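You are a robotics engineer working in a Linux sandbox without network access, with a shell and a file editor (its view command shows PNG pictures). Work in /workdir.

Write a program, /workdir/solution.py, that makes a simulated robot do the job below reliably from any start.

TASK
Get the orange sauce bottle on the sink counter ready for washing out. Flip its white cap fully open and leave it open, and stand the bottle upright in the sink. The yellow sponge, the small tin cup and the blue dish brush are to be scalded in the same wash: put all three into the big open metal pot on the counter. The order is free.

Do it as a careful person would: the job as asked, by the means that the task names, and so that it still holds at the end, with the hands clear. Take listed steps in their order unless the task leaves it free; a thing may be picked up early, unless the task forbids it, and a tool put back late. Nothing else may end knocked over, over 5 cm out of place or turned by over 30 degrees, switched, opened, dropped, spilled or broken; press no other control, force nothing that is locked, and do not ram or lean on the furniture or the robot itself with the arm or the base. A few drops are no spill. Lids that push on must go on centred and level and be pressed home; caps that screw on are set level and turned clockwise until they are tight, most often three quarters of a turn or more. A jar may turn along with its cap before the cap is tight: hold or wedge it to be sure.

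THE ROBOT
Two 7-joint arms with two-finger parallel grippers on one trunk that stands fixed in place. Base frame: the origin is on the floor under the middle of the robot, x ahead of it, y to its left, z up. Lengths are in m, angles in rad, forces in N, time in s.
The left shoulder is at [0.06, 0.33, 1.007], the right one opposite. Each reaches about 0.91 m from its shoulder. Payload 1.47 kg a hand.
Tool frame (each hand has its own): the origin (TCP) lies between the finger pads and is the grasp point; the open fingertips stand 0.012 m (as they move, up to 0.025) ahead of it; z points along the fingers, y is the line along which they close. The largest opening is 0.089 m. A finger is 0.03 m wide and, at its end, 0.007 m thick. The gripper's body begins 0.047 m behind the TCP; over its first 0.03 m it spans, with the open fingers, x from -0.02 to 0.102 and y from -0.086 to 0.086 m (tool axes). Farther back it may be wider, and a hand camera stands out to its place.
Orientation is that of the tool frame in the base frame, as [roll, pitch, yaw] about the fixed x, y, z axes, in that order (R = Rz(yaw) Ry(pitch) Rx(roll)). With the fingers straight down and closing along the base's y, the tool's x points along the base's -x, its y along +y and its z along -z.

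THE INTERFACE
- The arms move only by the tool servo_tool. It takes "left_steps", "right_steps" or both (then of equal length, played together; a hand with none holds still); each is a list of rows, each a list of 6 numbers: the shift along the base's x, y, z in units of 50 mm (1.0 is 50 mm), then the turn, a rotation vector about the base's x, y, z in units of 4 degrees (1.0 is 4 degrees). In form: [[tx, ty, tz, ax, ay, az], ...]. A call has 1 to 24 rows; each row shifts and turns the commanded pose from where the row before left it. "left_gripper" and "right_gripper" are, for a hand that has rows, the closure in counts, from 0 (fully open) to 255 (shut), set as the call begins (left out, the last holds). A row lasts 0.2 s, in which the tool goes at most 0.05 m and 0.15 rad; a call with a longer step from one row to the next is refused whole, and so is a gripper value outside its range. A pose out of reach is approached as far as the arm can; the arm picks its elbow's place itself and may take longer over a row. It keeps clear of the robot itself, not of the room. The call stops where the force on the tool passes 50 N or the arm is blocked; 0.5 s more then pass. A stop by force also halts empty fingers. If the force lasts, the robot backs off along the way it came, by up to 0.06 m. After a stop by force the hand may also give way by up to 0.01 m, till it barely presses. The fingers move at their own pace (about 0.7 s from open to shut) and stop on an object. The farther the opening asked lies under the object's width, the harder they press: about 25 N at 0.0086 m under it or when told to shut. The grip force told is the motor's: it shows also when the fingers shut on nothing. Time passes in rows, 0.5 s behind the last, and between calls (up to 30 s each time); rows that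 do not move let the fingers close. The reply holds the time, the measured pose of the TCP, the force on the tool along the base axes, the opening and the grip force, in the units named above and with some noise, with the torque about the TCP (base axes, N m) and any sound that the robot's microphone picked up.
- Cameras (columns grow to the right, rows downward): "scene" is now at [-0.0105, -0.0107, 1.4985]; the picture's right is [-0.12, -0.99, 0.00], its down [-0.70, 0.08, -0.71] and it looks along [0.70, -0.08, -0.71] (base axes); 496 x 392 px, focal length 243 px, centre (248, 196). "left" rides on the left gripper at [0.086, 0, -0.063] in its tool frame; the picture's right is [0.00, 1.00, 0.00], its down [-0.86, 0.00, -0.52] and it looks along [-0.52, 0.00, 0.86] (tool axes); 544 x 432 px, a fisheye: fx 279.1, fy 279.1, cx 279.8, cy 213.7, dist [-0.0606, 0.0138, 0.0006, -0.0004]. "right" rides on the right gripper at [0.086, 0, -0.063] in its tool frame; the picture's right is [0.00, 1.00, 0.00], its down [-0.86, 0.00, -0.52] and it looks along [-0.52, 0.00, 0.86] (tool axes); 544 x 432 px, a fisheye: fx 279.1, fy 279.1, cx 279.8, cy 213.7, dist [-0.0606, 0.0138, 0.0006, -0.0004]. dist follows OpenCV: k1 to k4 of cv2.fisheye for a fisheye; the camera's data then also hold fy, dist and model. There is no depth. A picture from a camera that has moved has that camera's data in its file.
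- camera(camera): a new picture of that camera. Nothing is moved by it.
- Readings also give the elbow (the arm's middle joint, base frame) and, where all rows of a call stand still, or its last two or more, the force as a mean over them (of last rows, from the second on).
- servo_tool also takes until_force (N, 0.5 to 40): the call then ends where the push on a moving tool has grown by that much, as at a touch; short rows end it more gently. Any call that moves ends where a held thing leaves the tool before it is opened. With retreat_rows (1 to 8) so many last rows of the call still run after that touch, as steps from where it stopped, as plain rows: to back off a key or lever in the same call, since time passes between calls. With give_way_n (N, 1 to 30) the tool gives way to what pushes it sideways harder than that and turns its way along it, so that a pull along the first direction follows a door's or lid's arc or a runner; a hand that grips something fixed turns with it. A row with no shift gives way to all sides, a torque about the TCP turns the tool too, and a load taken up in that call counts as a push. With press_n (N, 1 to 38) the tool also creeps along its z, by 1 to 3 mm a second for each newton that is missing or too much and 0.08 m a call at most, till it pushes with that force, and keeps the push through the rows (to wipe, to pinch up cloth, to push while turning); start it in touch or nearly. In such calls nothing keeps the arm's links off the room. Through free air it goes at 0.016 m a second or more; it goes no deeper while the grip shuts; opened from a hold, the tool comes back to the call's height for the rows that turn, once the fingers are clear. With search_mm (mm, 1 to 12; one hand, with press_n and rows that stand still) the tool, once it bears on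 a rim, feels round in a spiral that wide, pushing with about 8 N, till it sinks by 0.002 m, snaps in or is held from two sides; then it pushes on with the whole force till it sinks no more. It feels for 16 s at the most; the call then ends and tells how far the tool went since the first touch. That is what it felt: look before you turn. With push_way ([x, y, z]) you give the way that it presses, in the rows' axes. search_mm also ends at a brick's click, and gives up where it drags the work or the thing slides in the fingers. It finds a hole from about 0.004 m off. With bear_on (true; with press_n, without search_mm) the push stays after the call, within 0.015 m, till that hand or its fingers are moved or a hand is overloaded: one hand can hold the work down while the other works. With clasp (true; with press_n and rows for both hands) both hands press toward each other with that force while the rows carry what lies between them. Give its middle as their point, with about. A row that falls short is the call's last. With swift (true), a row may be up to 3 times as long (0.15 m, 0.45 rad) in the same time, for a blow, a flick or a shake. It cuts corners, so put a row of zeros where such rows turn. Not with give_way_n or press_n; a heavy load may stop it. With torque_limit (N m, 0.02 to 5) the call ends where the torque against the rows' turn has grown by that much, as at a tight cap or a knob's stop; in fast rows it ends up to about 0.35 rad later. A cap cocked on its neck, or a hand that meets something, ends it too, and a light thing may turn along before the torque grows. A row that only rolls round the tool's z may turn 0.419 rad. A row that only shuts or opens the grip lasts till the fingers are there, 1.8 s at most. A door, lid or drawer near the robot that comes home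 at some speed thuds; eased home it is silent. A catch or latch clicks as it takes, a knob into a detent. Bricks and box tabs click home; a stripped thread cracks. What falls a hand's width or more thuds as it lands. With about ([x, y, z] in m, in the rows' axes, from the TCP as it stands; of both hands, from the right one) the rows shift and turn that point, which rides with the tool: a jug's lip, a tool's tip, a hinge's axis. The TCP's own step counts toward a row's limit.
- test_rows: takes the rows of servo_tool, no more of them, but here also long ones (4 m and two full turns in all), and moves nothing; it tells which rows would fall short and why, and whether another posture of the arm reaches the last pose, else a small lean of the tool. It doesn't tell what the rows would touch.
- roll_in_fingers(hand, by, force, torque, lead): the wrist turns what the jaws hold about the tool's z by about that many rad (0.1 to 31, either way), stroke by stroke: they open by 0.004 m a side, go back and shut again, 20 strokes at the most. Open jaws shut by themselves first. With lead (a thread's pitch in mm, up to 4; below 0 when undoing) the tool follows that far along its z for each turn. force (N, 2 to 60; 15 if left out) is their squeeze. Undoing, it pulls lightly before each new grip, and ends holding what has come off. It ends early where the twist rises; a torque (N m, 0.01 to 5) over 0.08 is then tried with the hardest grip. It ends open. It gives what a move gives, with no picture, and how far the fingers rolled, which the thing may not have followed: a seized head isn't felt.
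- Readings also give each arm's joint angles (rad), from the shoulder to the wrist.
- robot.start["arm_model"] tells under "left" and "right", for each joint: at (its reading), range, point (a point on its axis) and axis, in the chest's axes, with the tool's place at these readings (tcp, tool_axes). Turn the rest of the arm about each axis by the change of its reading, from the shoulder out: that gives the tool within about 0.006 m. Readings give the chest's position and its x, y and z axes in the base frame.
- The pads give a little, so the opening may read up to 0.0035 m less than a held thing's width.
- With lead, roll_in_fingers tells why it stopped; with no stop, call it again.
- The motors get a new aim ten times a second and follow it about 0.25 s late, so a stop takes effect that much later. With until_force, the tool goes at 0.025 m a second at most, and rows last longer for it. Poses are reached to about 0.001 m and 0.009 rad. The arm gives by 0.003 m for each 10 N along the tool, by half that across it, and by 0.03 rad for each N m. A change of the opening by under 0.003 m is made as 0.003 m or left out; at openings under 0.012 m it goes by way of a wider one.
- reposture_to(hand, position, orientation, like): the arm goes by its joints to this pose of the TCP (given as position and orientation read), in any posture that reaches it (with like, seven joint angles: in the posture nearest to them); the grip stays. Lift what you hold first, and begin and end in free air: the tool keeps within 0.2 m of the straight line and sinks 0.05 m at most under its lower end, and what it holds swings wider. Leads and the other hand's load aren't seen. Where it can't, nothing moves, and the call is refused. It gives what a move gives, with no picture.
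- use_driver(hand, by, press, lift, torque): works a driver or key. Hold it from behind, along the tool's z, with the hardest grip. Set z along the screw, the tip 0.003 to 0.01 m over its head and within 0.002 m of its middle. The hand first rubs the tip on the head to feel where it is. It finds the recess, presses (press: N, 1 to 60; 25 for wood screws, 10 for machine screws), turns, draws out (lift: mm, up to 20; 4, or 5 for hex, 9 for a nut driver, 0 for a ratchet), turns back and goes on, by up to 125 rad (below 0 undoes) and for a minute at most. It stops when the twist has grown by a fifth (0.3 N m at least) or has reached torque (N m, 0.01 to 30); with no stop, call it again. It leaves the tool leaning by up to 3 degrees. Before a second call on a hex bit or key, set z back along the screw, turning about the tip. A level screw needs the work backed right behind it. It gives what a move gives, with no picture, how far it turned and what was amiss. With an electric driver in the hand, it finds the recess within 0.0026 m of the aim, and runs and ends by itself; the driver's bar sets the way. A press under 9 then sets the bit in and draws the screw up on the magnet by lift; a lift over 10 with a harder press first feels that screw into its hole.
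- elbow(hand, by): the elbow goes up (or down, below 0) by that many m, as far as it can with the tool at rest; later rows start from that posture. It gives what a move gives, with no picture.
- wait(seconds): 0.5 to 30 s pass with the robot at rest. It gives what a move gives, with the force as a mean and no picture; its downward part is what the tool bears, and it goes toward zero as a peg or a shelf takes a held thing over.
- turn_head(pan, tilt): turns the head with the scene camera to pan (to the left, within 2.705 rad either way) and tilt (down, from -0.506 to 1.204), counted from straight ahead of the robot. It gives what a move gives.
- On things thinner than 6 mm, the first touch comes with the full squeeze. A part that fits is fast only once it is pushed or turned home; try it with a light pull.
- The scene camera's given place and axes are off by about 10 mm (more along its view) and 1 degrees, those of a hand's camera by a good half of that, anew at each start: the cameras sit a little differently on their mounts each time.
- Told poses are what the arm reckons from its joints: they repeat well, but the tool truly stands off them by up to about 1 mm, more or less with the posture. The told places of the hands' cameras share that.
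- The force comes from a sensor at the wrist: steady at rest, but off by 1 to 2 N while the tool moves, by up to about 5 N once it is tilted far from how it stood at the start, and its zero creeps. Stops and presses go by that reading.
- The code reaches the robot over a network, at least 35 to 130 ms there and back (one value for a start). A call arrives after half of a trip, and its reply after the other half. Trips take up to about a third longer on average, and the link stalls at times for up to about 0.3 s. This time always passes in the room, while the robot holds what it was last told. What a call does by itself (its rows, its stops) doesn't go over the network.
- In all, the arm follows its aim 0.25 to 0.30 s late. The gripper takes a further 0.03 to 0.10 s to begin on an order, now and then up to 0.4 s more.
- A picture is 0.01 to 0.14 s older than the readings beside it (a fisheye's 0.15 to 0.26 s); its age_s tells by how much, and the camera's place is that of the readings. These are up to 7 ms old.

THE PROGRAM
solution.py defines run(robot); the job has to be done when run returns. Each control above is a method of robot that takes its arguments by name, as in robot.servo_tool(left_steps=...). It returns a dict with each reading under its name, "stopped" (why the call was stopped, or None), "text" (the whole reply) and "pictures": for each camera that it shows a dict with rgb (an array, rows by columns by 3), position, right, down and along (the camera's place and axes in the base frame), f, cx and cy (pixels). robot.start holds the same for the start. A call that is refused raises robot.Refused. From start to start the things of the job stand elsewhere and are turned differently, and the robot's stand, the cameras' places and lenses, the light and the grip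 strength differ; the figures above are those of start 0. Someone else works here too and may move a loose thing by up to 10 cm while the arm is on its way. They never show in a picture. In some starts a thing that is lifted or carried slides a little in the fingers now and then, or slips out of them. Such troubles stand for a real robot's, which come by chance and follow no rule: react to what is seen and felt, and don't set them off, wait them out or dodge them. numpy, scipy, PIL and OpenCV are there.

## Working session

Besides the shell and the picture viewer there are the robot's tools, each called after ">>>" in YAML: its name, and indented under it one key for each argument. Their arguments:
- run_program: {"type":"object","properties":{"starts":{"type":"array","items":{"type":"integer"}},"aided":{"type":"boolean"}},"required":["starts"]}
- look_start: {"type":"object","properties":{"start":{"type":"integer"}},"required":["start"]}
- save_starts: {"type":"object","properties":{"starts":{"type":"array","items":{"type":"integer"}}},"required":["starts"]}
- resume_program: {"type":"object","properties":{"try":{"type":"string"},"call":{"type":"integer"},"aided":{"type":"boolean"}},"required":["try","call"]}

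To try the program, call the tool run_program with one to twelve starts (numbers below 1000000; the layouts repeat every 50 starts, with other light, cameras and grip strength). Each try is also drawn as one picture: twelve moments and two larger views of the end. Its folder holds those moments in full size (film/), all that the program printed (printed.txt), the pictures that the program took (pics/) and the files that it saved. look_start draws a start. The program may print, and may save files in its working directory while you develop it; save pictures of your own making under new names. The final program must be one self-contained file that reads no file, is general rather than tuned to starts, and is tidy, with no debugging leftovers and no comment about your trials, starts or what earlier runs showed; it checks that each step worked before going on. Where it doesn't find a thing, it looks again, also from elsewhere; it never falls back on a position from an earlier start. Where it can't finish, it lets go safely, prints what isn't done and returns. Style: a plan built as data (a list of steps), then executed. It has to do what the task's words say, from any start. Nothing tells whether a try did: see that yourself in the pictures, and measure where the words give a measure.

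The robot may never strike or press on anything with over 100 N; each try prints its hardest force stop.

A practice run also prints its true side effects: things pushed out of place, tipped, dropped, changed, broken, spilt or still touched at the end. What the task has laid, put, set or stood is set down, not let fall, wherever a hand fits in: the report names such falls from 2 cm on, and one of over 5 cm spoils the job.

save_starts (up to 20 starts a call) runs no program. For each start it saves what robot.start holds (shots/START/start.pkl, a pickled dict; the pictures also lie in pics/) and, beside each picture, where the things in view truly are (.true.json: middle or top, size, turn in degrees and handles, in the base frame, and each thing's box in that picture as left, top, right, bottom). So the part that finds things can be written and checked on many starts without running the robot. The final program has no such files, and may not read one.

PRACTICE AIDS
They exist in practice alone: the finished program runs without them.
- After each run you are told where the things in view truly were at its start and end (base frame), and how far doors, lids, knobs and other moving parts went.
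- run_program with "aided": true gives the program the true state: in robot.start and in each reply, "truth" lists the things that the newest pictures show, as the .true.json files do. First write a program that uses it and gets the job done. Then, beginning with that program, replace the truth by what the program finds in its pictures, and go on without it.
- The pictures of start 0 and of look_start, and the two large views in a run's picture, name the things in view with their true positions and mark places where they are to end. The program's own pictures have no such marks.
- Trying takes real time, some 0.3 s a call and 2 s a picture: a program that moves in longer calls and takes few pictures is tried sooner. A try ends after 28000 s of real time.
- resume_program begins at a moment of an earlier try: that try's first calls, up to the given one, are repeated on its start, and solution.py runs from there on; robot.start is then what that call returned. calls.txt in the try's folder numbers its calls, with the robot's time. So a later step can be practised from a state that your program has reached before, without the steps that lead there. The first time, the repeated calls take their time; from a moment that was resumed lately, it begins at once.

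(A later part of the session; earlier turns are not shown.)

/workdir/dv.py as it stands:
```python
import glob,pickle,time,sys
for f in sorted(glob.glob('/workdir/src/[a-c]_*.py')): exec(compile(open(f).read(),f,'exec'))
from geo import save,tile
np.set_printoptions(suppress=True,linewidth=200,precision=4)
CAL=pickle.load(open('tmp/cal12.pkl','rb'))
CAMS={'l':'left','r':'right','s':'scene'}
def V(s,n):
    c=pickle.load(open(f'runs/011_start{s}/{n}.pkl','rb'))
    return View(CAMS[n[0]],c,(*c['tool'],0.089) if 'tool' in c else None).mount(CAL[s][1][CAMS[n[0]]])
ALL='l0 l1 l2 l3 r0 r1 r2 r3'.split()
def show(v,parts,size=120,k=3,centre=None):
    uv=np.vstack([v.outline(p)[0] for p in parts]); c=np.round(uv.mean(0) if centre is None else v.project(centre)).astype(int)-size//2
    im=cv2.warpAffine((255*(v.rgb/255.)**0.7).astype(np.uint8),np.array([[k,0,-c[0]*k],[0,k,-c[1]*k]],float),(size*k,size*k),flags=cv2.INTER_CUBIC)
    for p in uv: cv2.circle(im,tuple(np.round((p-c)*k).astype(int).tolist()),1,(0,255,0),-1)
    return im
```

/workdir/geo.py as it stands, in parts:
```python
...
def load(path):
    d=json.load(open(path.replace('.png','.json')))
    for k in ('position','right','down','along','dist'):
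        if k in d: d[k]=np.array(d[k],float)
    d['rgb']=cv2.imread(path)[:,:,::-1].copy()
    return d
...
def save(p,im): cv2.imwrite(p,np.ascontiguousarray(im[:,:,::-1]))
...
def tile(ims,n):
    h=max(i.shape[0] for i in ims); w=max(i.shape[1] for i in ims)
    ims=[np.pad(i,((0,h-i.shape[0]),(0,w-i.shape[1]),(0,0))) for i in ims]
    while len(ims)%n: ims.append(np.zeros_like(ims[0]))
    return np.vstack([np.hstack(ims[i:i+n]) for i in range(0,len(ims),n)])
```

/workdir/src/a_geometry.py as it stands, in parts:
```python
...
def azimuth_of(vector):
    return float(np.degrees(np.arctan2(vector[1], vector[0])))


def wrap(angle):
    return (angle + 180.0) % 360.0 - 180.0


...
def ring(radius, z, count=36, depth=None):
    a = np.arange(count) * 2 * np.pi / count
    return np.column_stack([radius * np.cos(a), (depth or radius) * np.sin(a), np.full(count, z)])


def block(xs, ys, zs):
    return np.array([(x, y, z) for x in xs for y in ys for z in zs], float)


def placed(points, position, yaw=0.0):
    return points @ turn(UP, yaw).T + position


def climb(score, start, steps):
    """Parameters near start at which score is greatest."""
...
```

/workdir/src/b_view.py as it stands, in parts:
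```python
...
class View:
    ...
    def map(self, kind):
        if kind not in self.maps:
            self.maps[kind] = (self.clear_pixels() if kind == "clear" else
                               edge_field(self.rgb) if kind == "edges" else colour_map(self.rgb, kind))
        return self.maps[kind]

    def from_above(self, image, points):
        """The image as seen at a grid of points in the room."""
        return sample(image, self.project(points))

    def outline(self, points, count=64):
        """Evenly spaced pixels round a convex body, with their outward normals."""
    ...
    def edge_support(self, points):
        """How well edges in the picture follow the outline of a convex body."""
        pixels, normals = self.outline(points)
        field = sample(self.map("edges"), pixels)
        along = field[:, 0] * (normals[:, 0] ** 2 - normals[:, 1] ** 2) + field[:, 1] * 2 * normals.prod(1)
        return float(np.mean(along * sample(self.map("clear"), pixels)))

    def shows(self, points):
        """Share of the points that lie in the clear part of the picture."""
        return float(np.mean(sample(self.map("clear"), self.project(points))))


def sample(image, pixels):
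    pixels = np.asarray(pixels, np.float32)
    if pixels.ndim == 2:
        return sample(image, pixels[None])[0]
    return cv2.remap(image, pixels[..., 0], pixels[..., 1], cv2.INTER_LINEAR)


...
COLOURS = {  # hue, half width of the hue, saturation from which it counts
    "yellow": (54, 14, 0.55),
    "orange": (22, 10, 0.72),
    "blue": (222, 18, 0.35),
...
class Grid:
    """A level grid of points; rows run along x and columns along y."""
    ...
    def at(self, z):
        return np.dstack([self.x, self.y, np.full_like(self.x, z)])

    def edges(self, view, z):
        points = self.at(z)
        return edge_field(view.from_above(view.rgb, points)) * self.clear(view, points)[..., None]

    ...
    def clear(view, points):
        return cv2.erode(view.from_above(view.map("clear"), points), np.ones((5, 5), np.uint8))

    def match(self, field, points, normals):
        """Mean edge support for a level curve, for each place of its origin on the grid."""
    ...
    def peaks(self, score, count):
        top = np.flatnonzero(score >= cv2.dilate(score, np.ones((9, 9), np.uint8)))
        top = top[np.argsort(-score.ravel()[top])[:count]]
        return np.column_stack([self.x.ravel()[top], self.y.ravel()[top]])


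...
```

View /workdir/tmp/a.png

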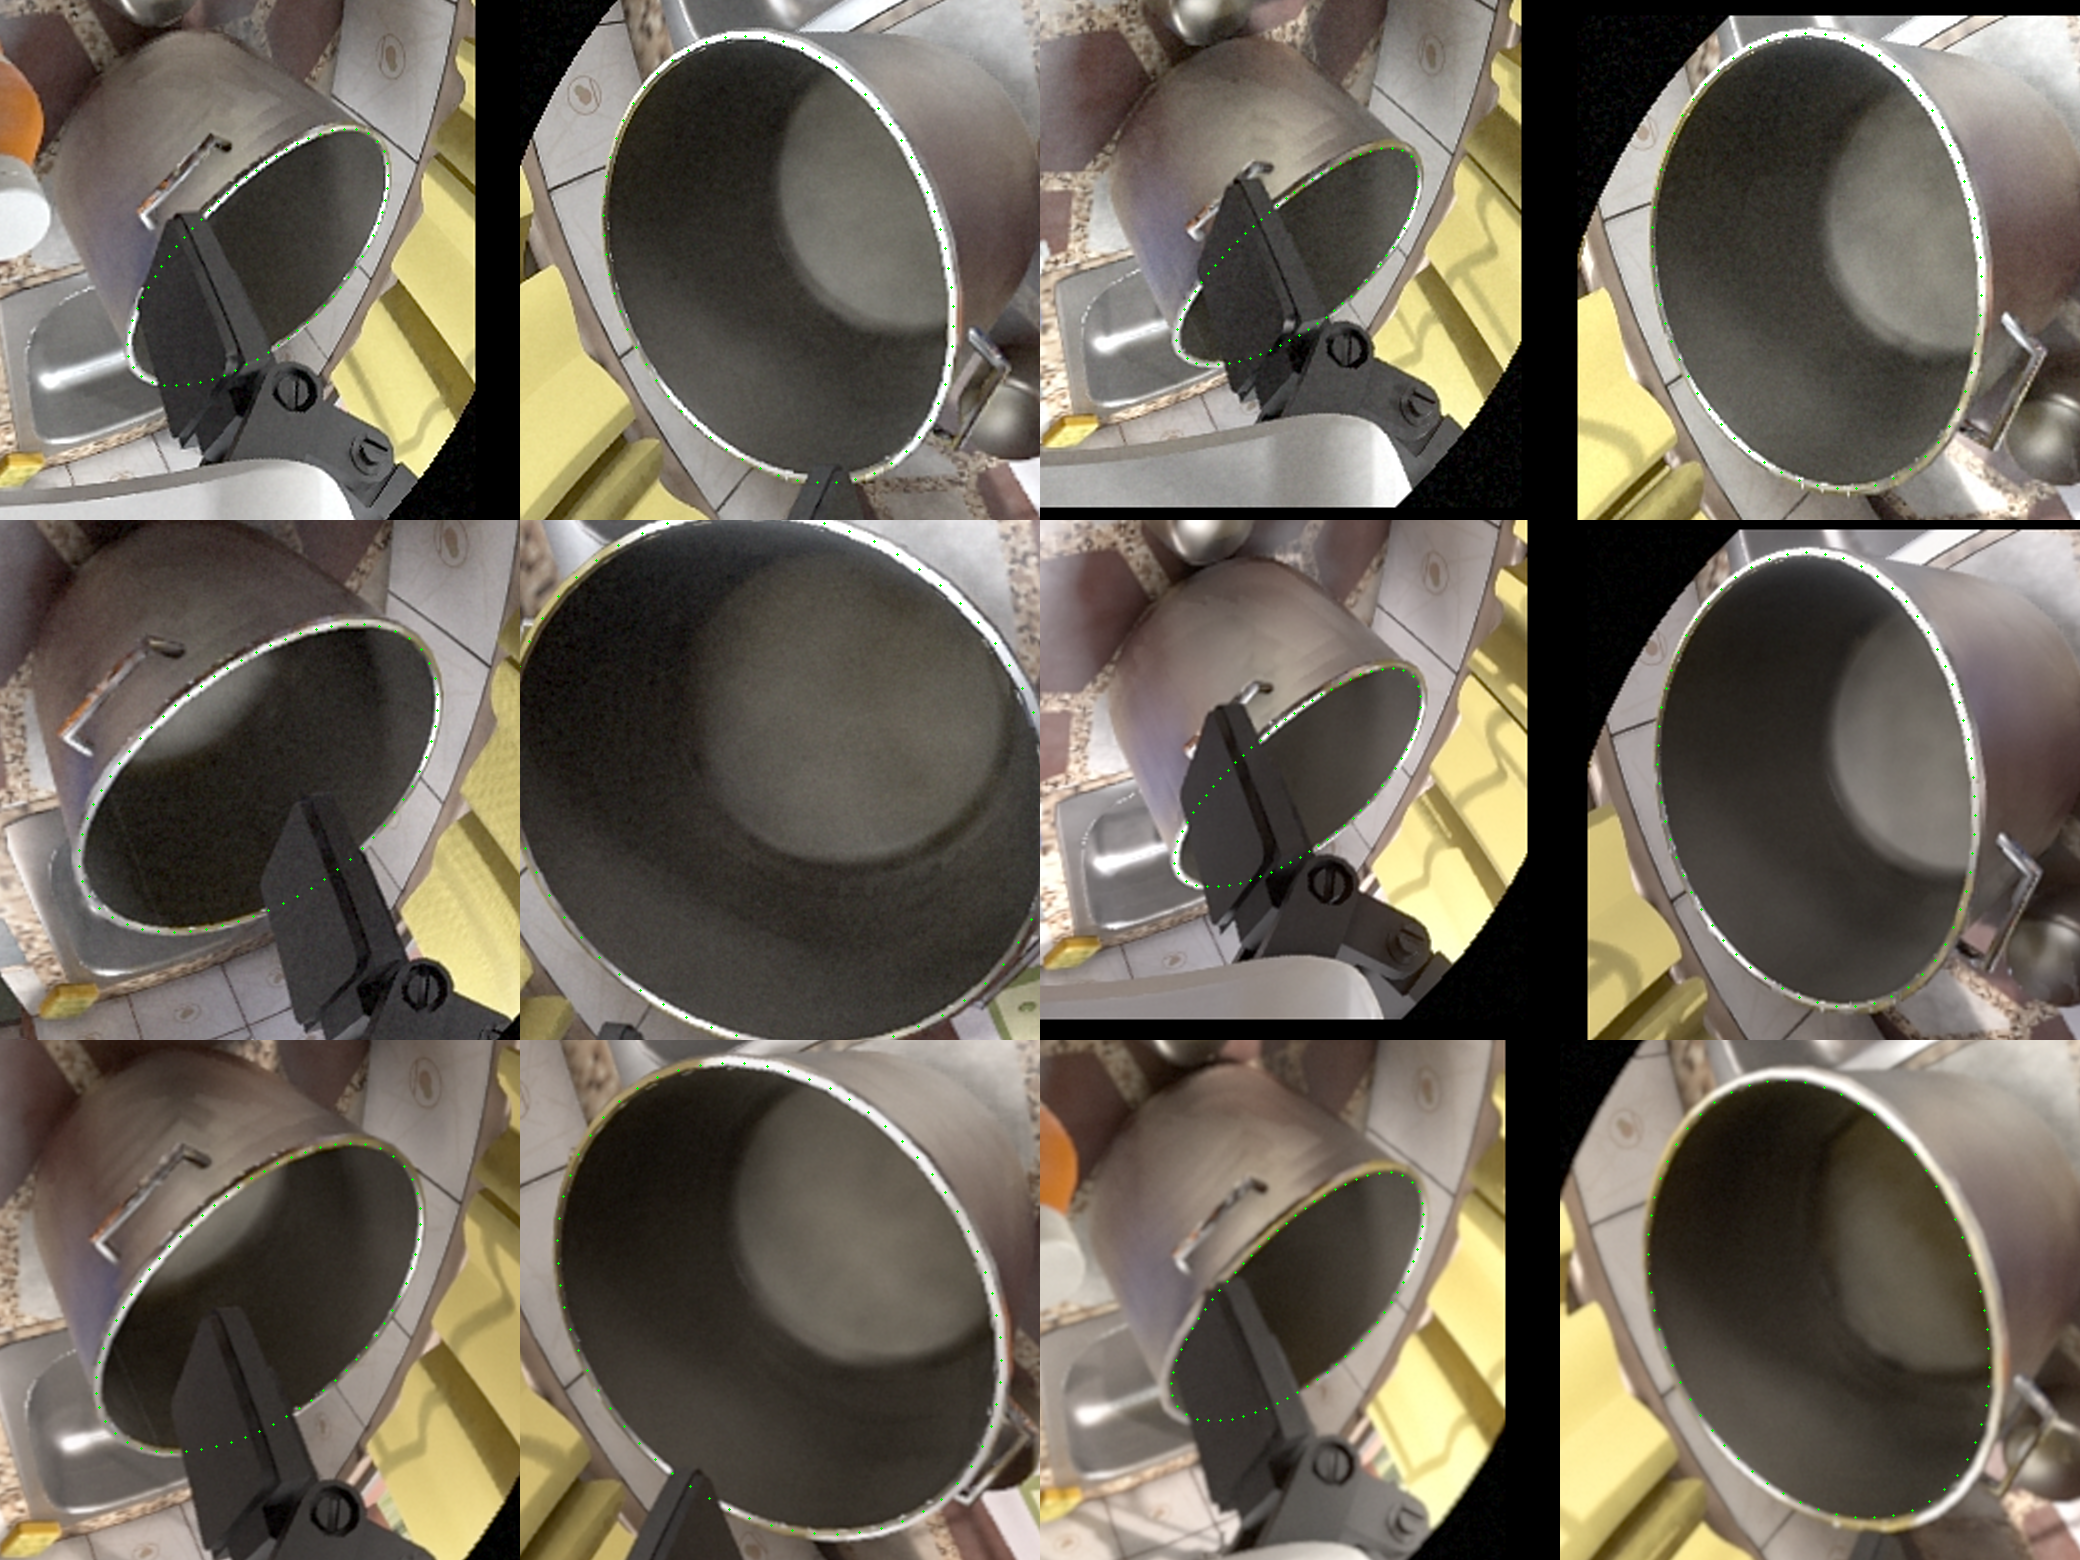

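```bash
cd /workdir; cat > e1.py <<'E'
from dv import *
S=pickle.load(open('tmp/sinks.pkl','rb'))
ims=[]
cup=lambda r0=0.0395,h=0.057,r1=0.0385,c=0.009: np.vstack([ring(r0,0),ring(r1,h-c),ring(r1-0.3*c,h-0.3*c),ring(r1-c,h)])
for s in range(12):
    vs=[V(s,n) for n in 'l0 l1 l2 l3'.split()]; z=CAL[s][0]
    g=Grid((S[s][0]-0.26,S[s][0]+0.24),(S[s][1]+0.2,S[s][1]+0.87),0.002)
    sc=0
    for h,r in ((0.003,0.0395),(0.05,0.038)):
        F=sum(g.edges(v,z+h) for v in vs); R=ring(r,0,120); sc=sc+g.match(F,R,R/r)
    pk=g.peaks(sc,12); M=cup(); res=[]
    t=time.time()
    for p in pk:
        f=lambda q: sum(v.edge_support(M+[*q,z]) for v in vs)
        q=climb(f,p,[.003]*2); res.append((f(q),*q))
    res=np.array(res); o=np.argsort(-res[:,0]); q=res[o[0],1:]
    f=lambda q: sum(v.edge_support(cup(*q[2:])+[*q[:2],z]) for v in vs)
    q2=climb(f,[*q,.0395,.057,.0385,.009],[.002]*6)
    print(s,o[:3],res[o[:3],0],q-S[s][:2],q2[2:],np.array([v.edge_support(M+[*q,z]) for v in vs]),round(time.time()-t,1))
    ims+=[show(v,[M+[*q,z]],100,3) for v in vs[:3]]
save('tmp/a.png',tile(ims,6))
E
python e1.py
```

```text
0 [0 1 8] [2.0833 1.133  1.048 ] [-0.027   0.5394] [0.0398 0.0534 0.0404 0.0106] [0.4214 0.4858 0.6179 0.5582] 0.5
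1 [0 2 3] [1.9077 1.2431 1.0328] [-0.0283  0.5421] [0.042  0.0509 0.0394 0.0079] [0.5707 0.5715 0.3441 0.4215] 0.5
2 [0 2 9] [2.3786 1.4767 1.1737] [-0.0272  0.5431] [0.0398 0.0582 0.0365 0.0088] [0.6243 0.5142 0.63   0.6102] 0.5
3 [0 6 4] [1.923  1.3073 1.1675] [-0.0258  0.541 ] [0.0395 0.0579 0.036  0.0081] [0.7031 0.5189 0.352  0.3489] 0.5
4 [0 1 2] [1.4899 0.9574 0.9398] [-0.03    0.5426] [0.0392 0.0584 0.0377 0.0088] [0.5564 0.5753 0.1679 0.1903] 0.5
5 [0 1 2] [2.4115 1.3036 1.0672] [-0.0297  0.5422] [0.0399 0.0567 0.0387 0.0099] [0.5754 0.6367 0.7421 0.4574] 0.4
6 [0 4 5] [2.4226 1.3519 1.1979] [-0.0261  0.5431] [0.0405 0.0553 0.0383 0.01  ] [0.7263 0.6469 0.5296 0.5199] 0.4
7 [0 1 3] [1.914  1.2999 1.0771] [-0.0286  0.5429] [0.0402 0.0572 0.0383 0.0106] [0.5719 0.7689 0.4034 0.1698] 0.4
8 [0 4 6] [1.6128 1.096  1.0778] [-0.0268  0.5446] [0.0389 0.0544 0.0392 0.01  ] [0.5393 0.6443 0.187  0.2421] 0.5
9 [1 2 0] [1.4917 1.2271 1.0041] [-0.0258  0.5415] [0.0397 0.0544 0.0387 0.0113] [0.5472 0.5985 0.1241 0.2219] 0.4
10 [ 0  3 11] [2.0578 1.1797 1.12  ] [-0.0283  0.5426] [0.0404 0.0501 0.0395 0.007 ] [0.5995 0.5098 0.5036 0.445 ] 0.5
11 [0 4 9] [2.3681 1.0923 1.0074] [-0.0294  0.543 ] [0.04   0.057  0.0375 0.0099] [0.498  0.6926 0.7964 0.3812] 0.5
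```

View /workdir/tmp/a.png

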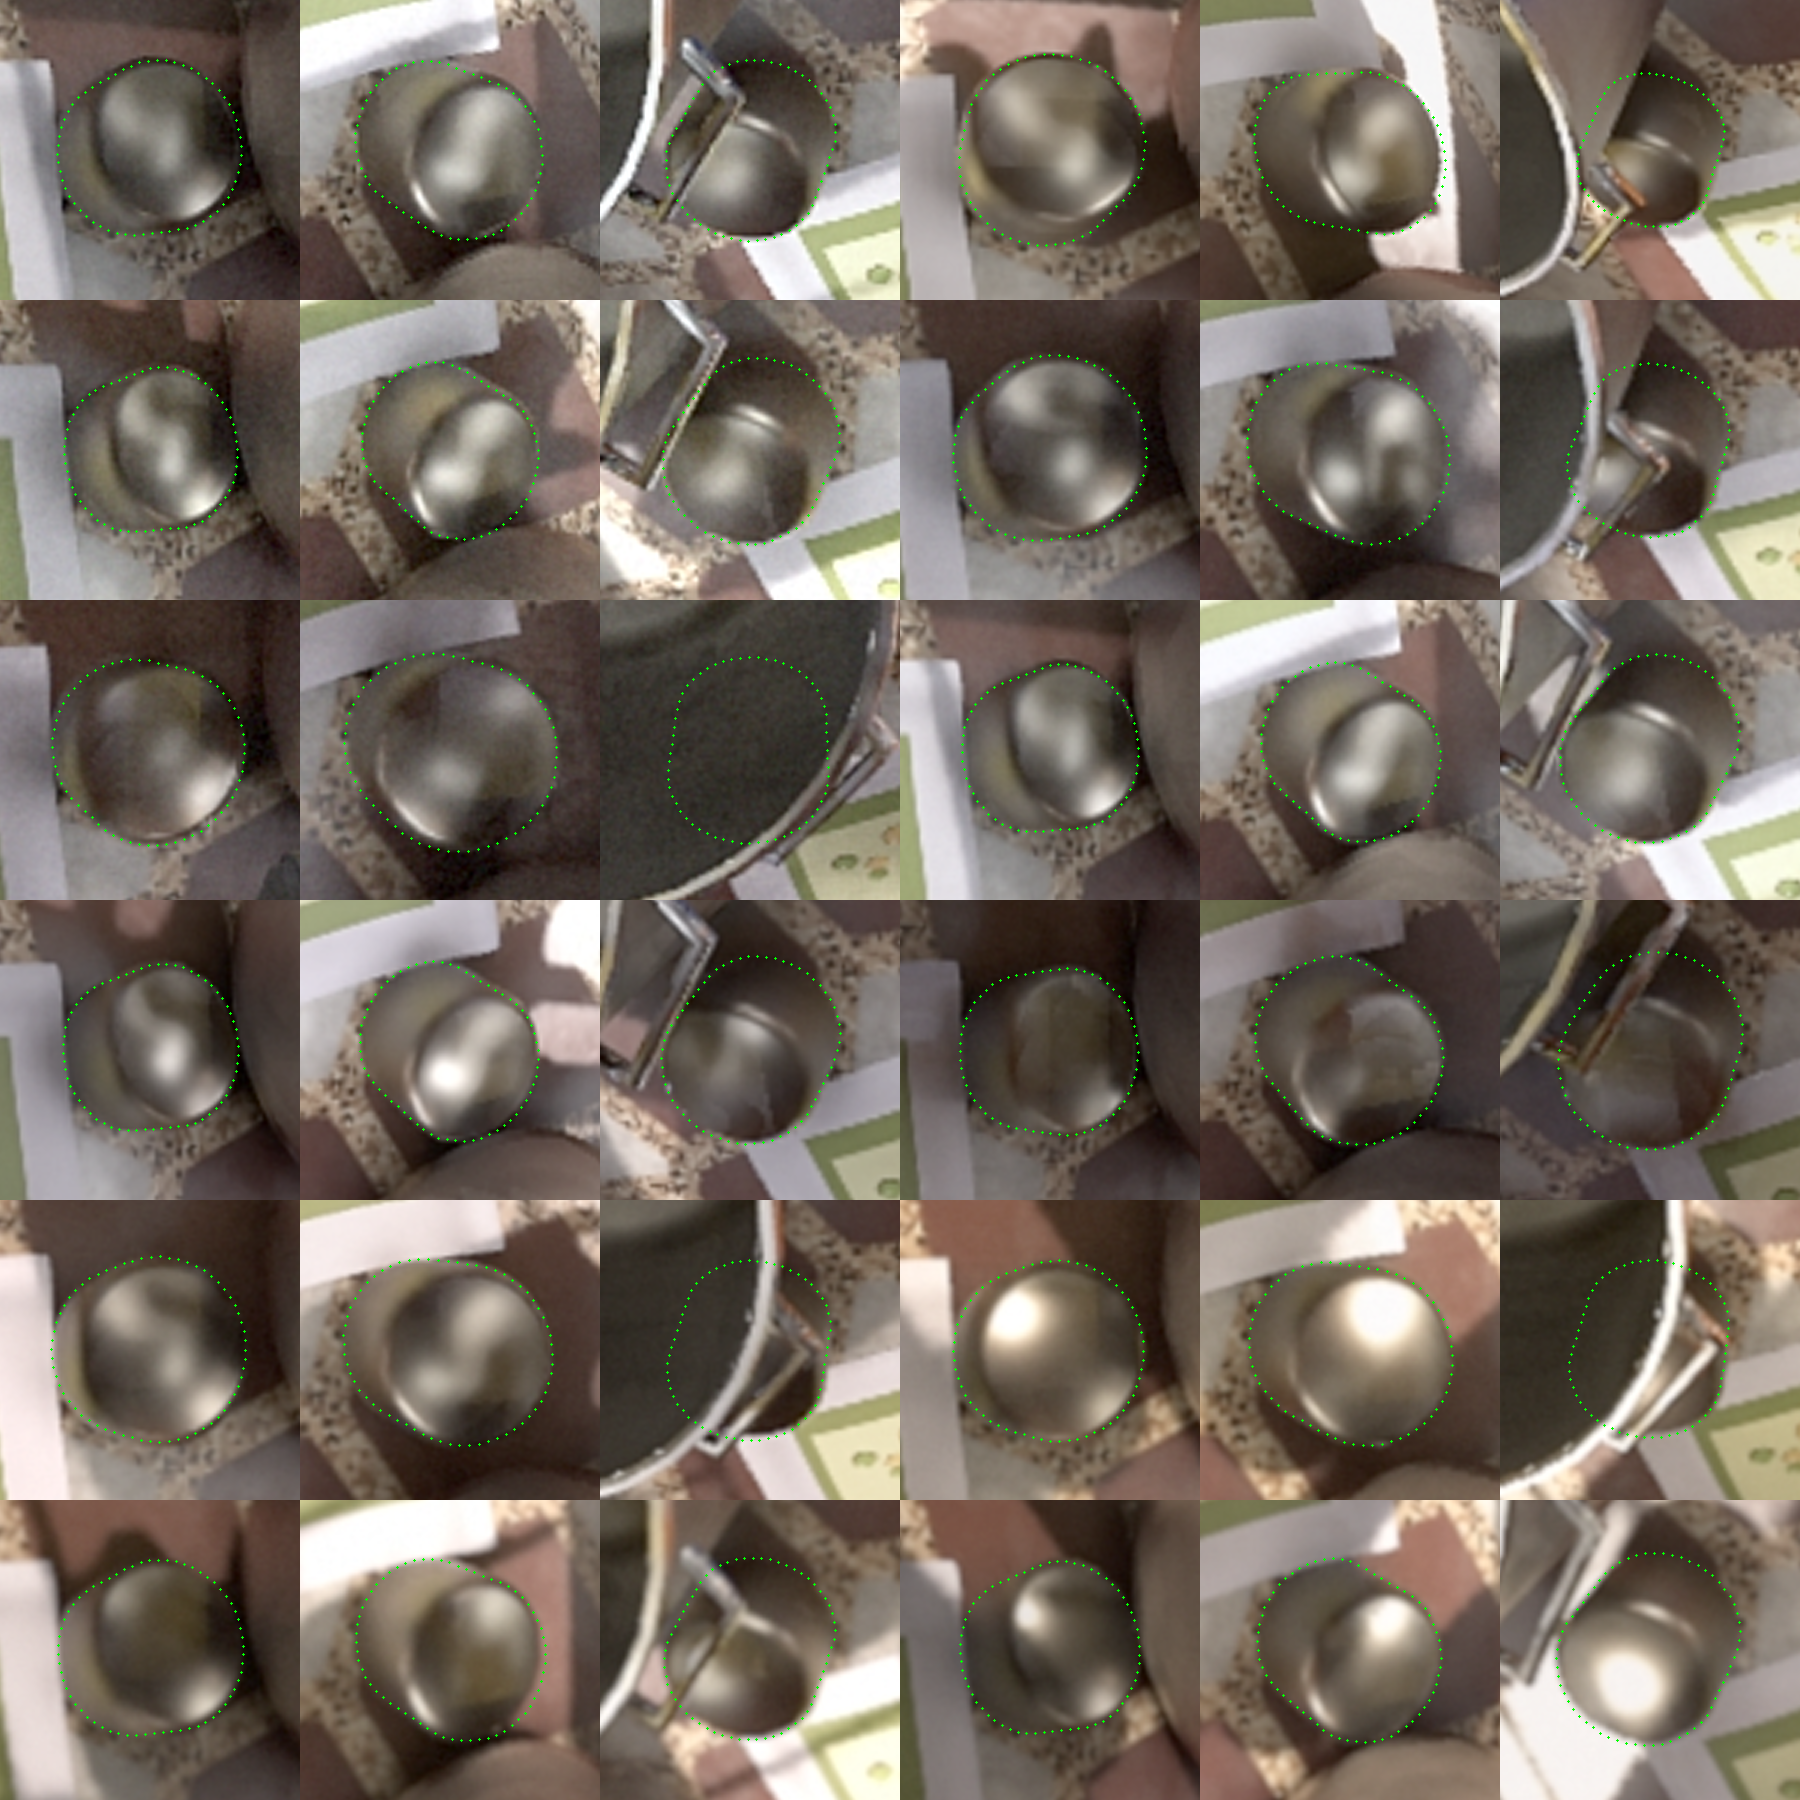

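```bash
cd /workdir; python - <<'E'
s=open('src/b_view.py').read()
s=s.replace('''    def shows(self, points):''','''    def colour_support(self, points, colour):
        """How well a colour ends at the outline of a convex body."""
        pixels, normals = self.outline(points)
        steps = np.array([1.0, 2.0, 4.0])[:, None, None] * normals
        drop = sample(self.map(colour), pixels - steps) - sample(self.map(colour), pixels + steps)
        return float(np.mean(drop * sample(self.map("clear"), pixels)))

    def shows(self, points):''')
open('src/b_view.py','w').write(s)
E
cat > e1.py <<'E'
from dv import *
S=pickle.load(open('tmp/sinks.pkl','rb'))
ims=[]
def box(a=.044,b=.031,h=.03): return block((-a,a),(-b,b),(0,h))
for s in range(12):
    vs=[V(s,n) for n in 'r0 r1 r3 l3'.split()]; z=CAL[s][0]
    g=Grid((S[s][0]-0.26,S[s][0]+0.24),(S[s][1]-0.29,S[s][1]+0.87),0.002); P=g.at(z+0.015)
    w=np.array([Grid.clear(v,P) for v in vs]); c=np.array([v.from_above(v.map('yellow'),P) for v in vs])
    m=(w*c).sum(0)/(w.sum(0)+0.3); m=cv2.GaussianBlur(m,(0,0),8); pk=g.peaks(m,2)
    f=lambda q,M=box(): sum(v.colour_support(placed(M,[q[0],q[1],z],q[2]),'yellow') for v in vs)
    t=time.time()
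    q=max((climb(f,[*pk[0],a],[.005,.005,10]) for a in (0,45,90,135)),key=f)
    q2=climb(lambda q:f(q,box(*q[3:])),[*q,.044,.031,.03],[.002,.002,3,.002,.002,.002])
    print(s,m.max(),q[:2]-S[s][:2],q[2]%180,q2[3:],np.array([v.colour_support(placed(box(),[q[0],q[1],z],q[2]),'yellow') for v in vs]),round(time.time()-t,1))
    ims+=[show(v,[placed(box(),[q[0],q[1],z],q[2])],100,3) for v in vs[:3]]
save('tmp/a.png',tile(ims,6))
E
python e1.py
```

```text
0 0.72088474 [-0.1888 -0.2161] 61.384926936872404 [0.0439 0.0284 0.02  ] [0.4916 0.38   0.2927 0.4249] 0.3
1 0.6988411 [-0.1873 -0.2179] 63.87962083749352 [0.0421 0.0279 0.0219] [0.3069 0.4954 0.3778 0.3805] 0.2
2 0.6414709 [-0.1868 -0.2182] 57.80347628510805 [0.0443 0.0303 0.0191] [0.4636 0.4462 0.3478 0.441 ] 0.2
3 0.6592027 [-0.1867 -0.217 ] 62.17570083911355 [0.0444 0.0292 0.0197] [0.4926 0.3331 0.354  0.3664] 0.3
4 0.7189612 [-0.1885 -0.2161] 61.591398901635145 [0.0428 0.0308 0.0235] [0.6839 0.0919 0.4419 0.4605] 0.3
5 0.6018197 [-0.1857 -0.2184] 61.71118464307016 [0.0432 0.0309 0.0213] [0.5121 0.5293 0.4224 0.3942] 0.3
6 0.7164735 [-0.1871 -0.2104] 61.90354396025959 [0.0406 0.031  0.0228] [0.322  0.5054 0.2841 0.2998] 0.2
7 0.88761675 [-0.1877 -0.2142] 60.32054941547224 [0.0325 0.0279 0.0221] [0.5298 0.4857 0.4056 0.3636] 0.3
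8 0.84746253 [-0.1874 -0.2134] 62.52977100596708 [0.0411 0.0282 0.0253] [0.5055 0.3598 0.4045 0.3934] 0.3
9 0.8729546 [-0.1882 -0.2163] 61.799625107620024 [0.0437 0.0298 0.0221] [0.7117 0.0525 0.4751 0.4431] 0.2
10 0.86657536 [-0.1876 -0.2129] 60.99467692546954 [0.0424 0.0278 0.0224] [0.5209 0.5266 0.3629 0.367 ] 0.3
11 0.8310811 [-0.1879 -0.2149] 61.66786971766114 [0.043  0.0296 0.0219] [0.5562 0.6145 0.4086 0.358 ] 0.3
```

View /workdir/tmp/a.png

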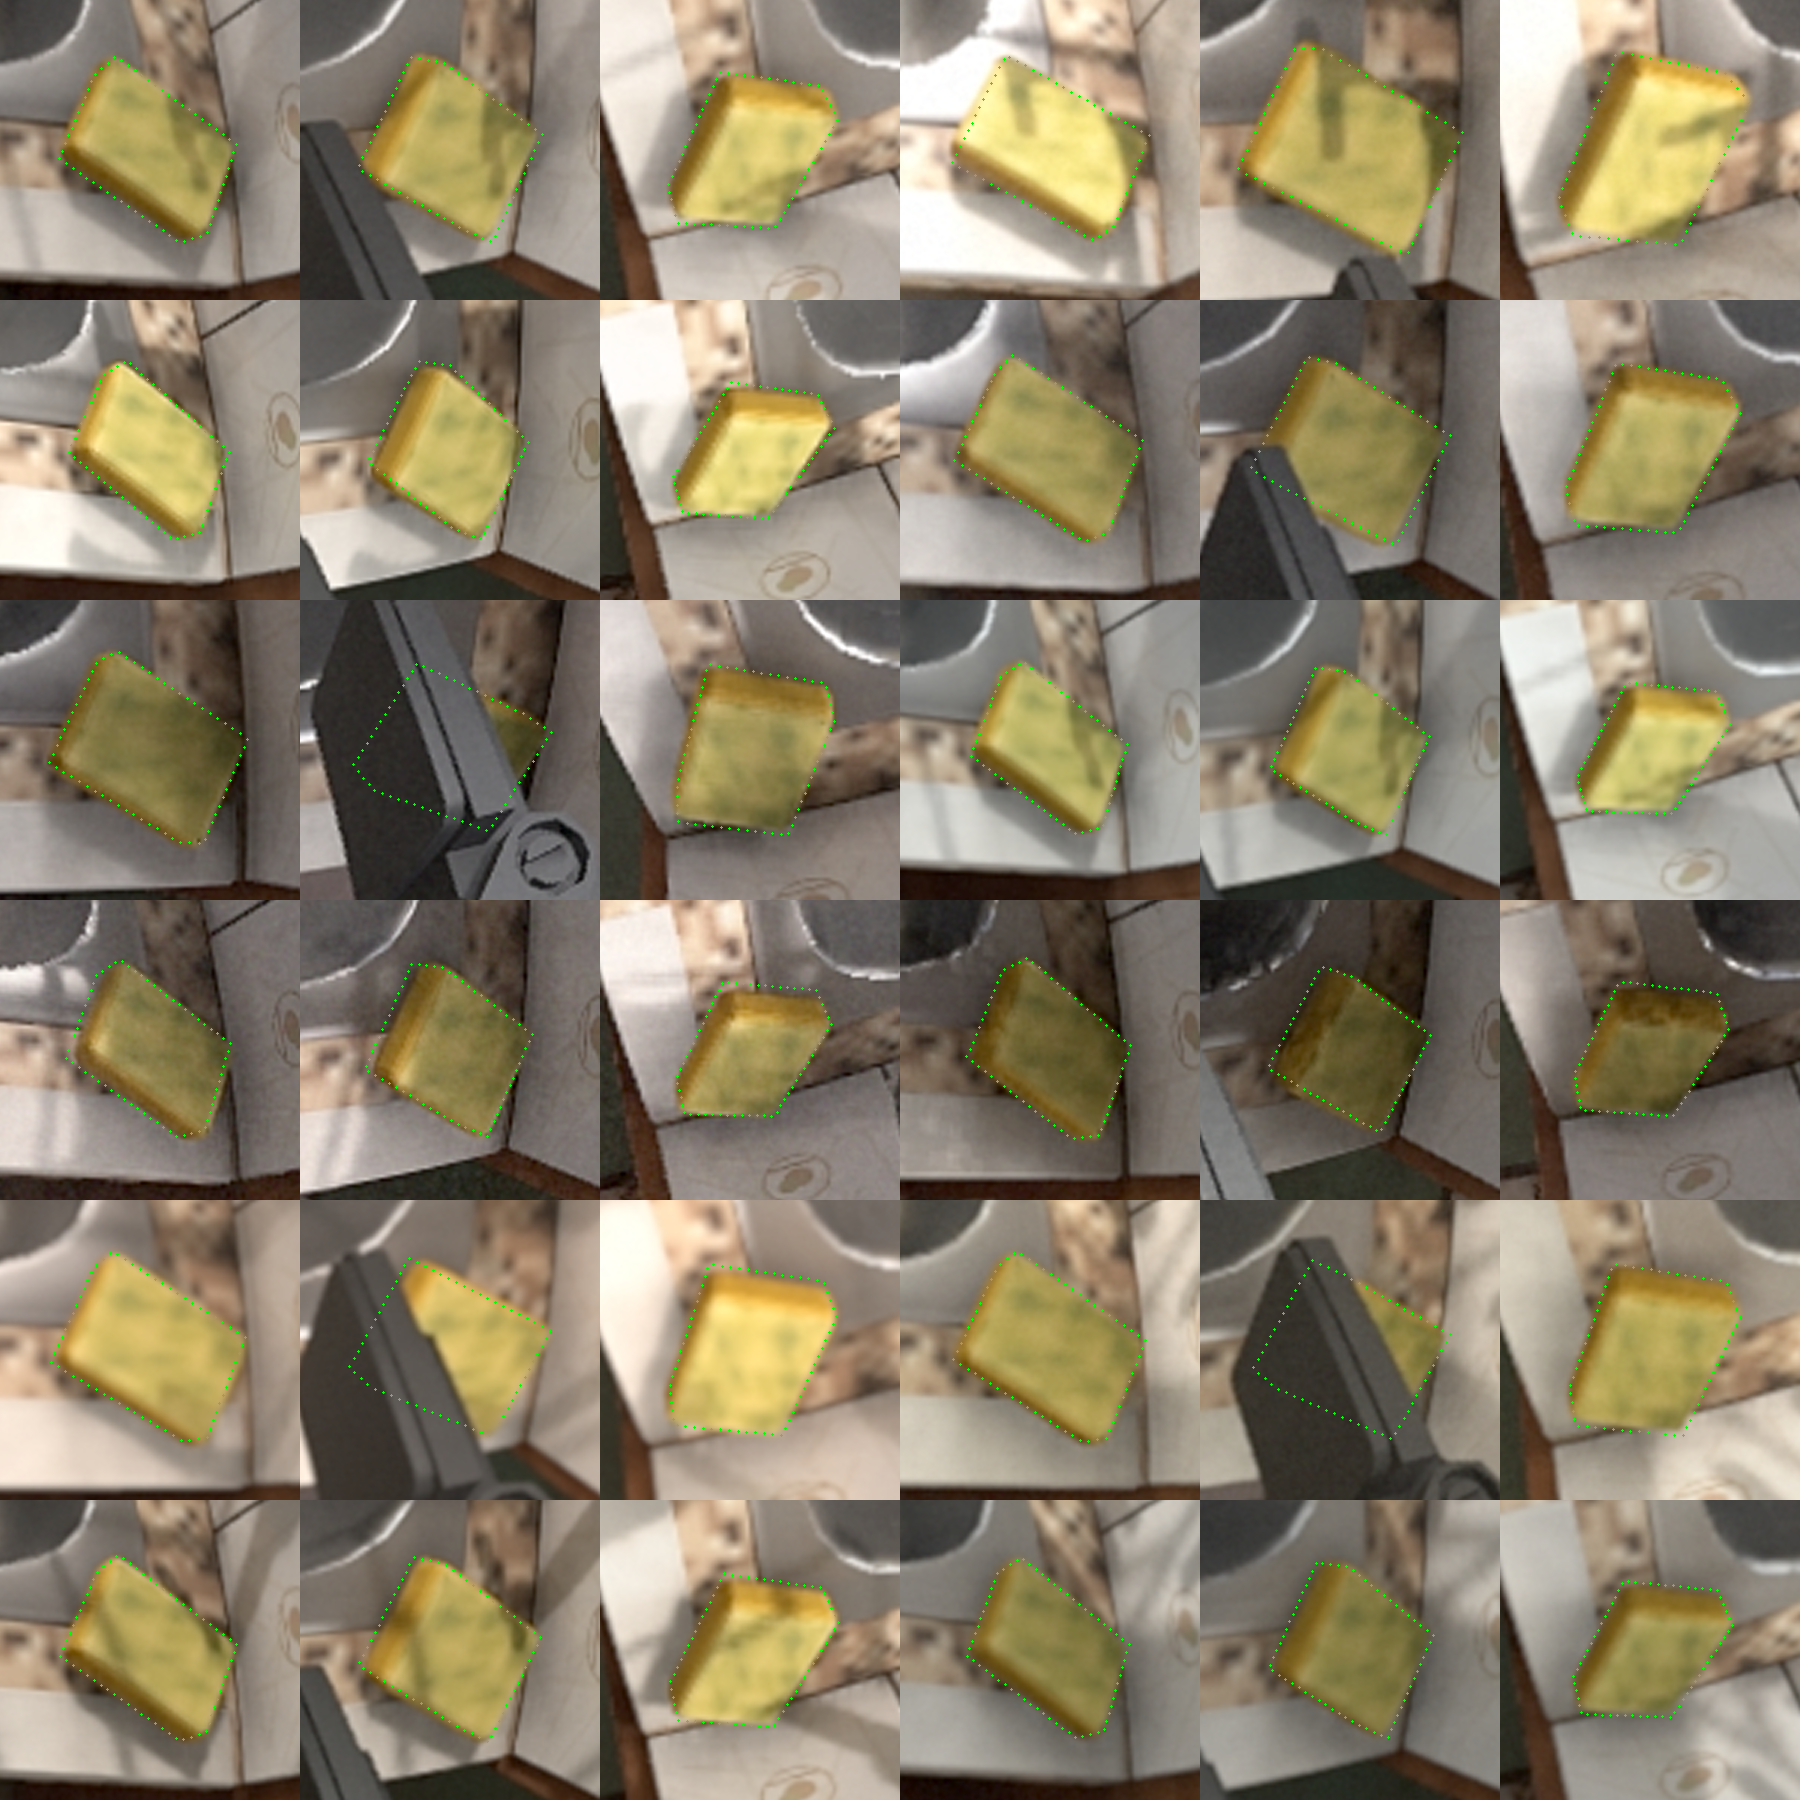

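```bash
cd /workdir; sed -i 's/"yellow": (54, 14, 0.55)/"yellow": (52, 15, 0.50)/; s/"orange": (22, 10, 0.72)/"orange": (22, 10, 0.66)/' src/b_view.py
cat > e1.py <<'E'
from dv import *
S=pickle.load(open('tmp/sinks.pkl','rb'))
ims=[]
def ball(x,z,r,h): return np.vstack([ring(r,z,16)+[x,0,0],ring(0.6*r,z+h,8)+[x,0,0],ring(0.6*r,z-h,8)+[x,0,0]])
def brush(x0=-0.109,z0=0.008,x1=-0.03,z1=0.012,x2=0.05,z2=0.032,x3=0.099,z3=0.031,r0=.011,r1=.011,r2=.007,r3=.020):
    a,b,c,d=ball(x0,z0,r0,.006),ball(x1,z1,r1,.007),ball(x2,z2,r2,.006),ball(x3,z3,r3,.005)
    return [np.vstack([a,b]),np.vstack([b,c]),np.vstack([c,ball(x3-0.015,z3,r2,.005)]),d]
X0=[-0.109,0.008,-0.03,0.012,0.05,0.032,0.099,0.031,.011,.011,.007,.020]
data=[]
for s in range(12):
    vs=[V(s,n) for n in 'r1 r2 l2 l3 l1'.split()]; z=CAL[s][0]
    g=Grid((S[s][0]-0.26,S[s][0]+0.24),(S[s][1]-0.29,S[s][1]+0.87),0.002); P=g.at(z+0.02)
    w=np.array([Grid.clear(v,P) for v in vs]); c=np.array([v.from_above(v.map('blue'),P) for v in vs])
    m=(w*c).sum(0)/(w.sum(0)+0.3); pts=P[m>0.4][:,:2]; c0=pts.mean(0); ax=np.linalg.svd(pts-c0,full_matrices=False)[2][0]; a=azimuth_of(ax)
    f=lambda q,M=brush(),vs=vs,z=z: sum(v.colour_support(placed(p,[q[0],q[1],z],q[2]),'blue') for v in vs for p in M)
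    t=time.time()
    qs=[climb(f,[*c0,a+d],[.005,.005,3]) for d in (0,180)]; q=max(qs,key=f)
    print(s,len(pts),q[:2]-S[s][:2],wrap(q[2]),[round(f(k),2) for k in qs],round(time.time()-t,1))
    ims+=[show(v,[placed(p,[q[0],q[1],z],q[2]) for p in brush()],220,2) for v in vs[1:3]]
    data.append((f,q))
save('tmp/a.png',tile(ims[:20],5))
x=climb(lambda x:sum(f(q,brush(*x)) for f,q in data[:6]),X0,[.002]*12); print(x)
E
python e1.py
```

```text
0 1411 [-0.2293  0.3152] 84.61777391315627 [10.44, 6.25] 0.4
1 1344 [-0.2073  0.269 ] 89.93469470933155 [6.85, 11.22] 0.4
2 1290 [-0.2066  0.2733] 89.83441884493732 [5.1, 8.37] 0.4
3 1351 [-0.2058  0.2717] 89.77812537806642 [6.85, 10.4] 0.4
4 1350 [-0.2245  0.285 ] -86.95970123819166 [4.76, 6.75] 0.4
5 1355 [-0.2157  0.2816] 91.18209669493967 [5.64, 9.48] 0.4
6 1227 [-0.2058  0.2738] 89.73785260668643 [4.64, 8.05] 0.4
7 1330 [-0.2074  0.2732] 89.6548658949178 [5.19, 8.79] 0.4
8 1252 [-0.2078  0.2735] 89.53025562133945 [6.17, 9.78] 0.4
9 1070 [-0.207  0.27 ] 89.57123201715905 [5.88, 8.33] 0.4
10 1288 [-0.2164  0.3197] 90.46864789799099 [7.09, 10.33] 0.4
11 1101 [-0.2079  0.2717] 90.21439605341163 [4.19, 7.17] 0.4
[-0.1108  0.0049 -0.0263  0.0191  0.0292  0.0312  0.099   0.0302  0.0114  0.0111  0.0085  0.021 ]
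```

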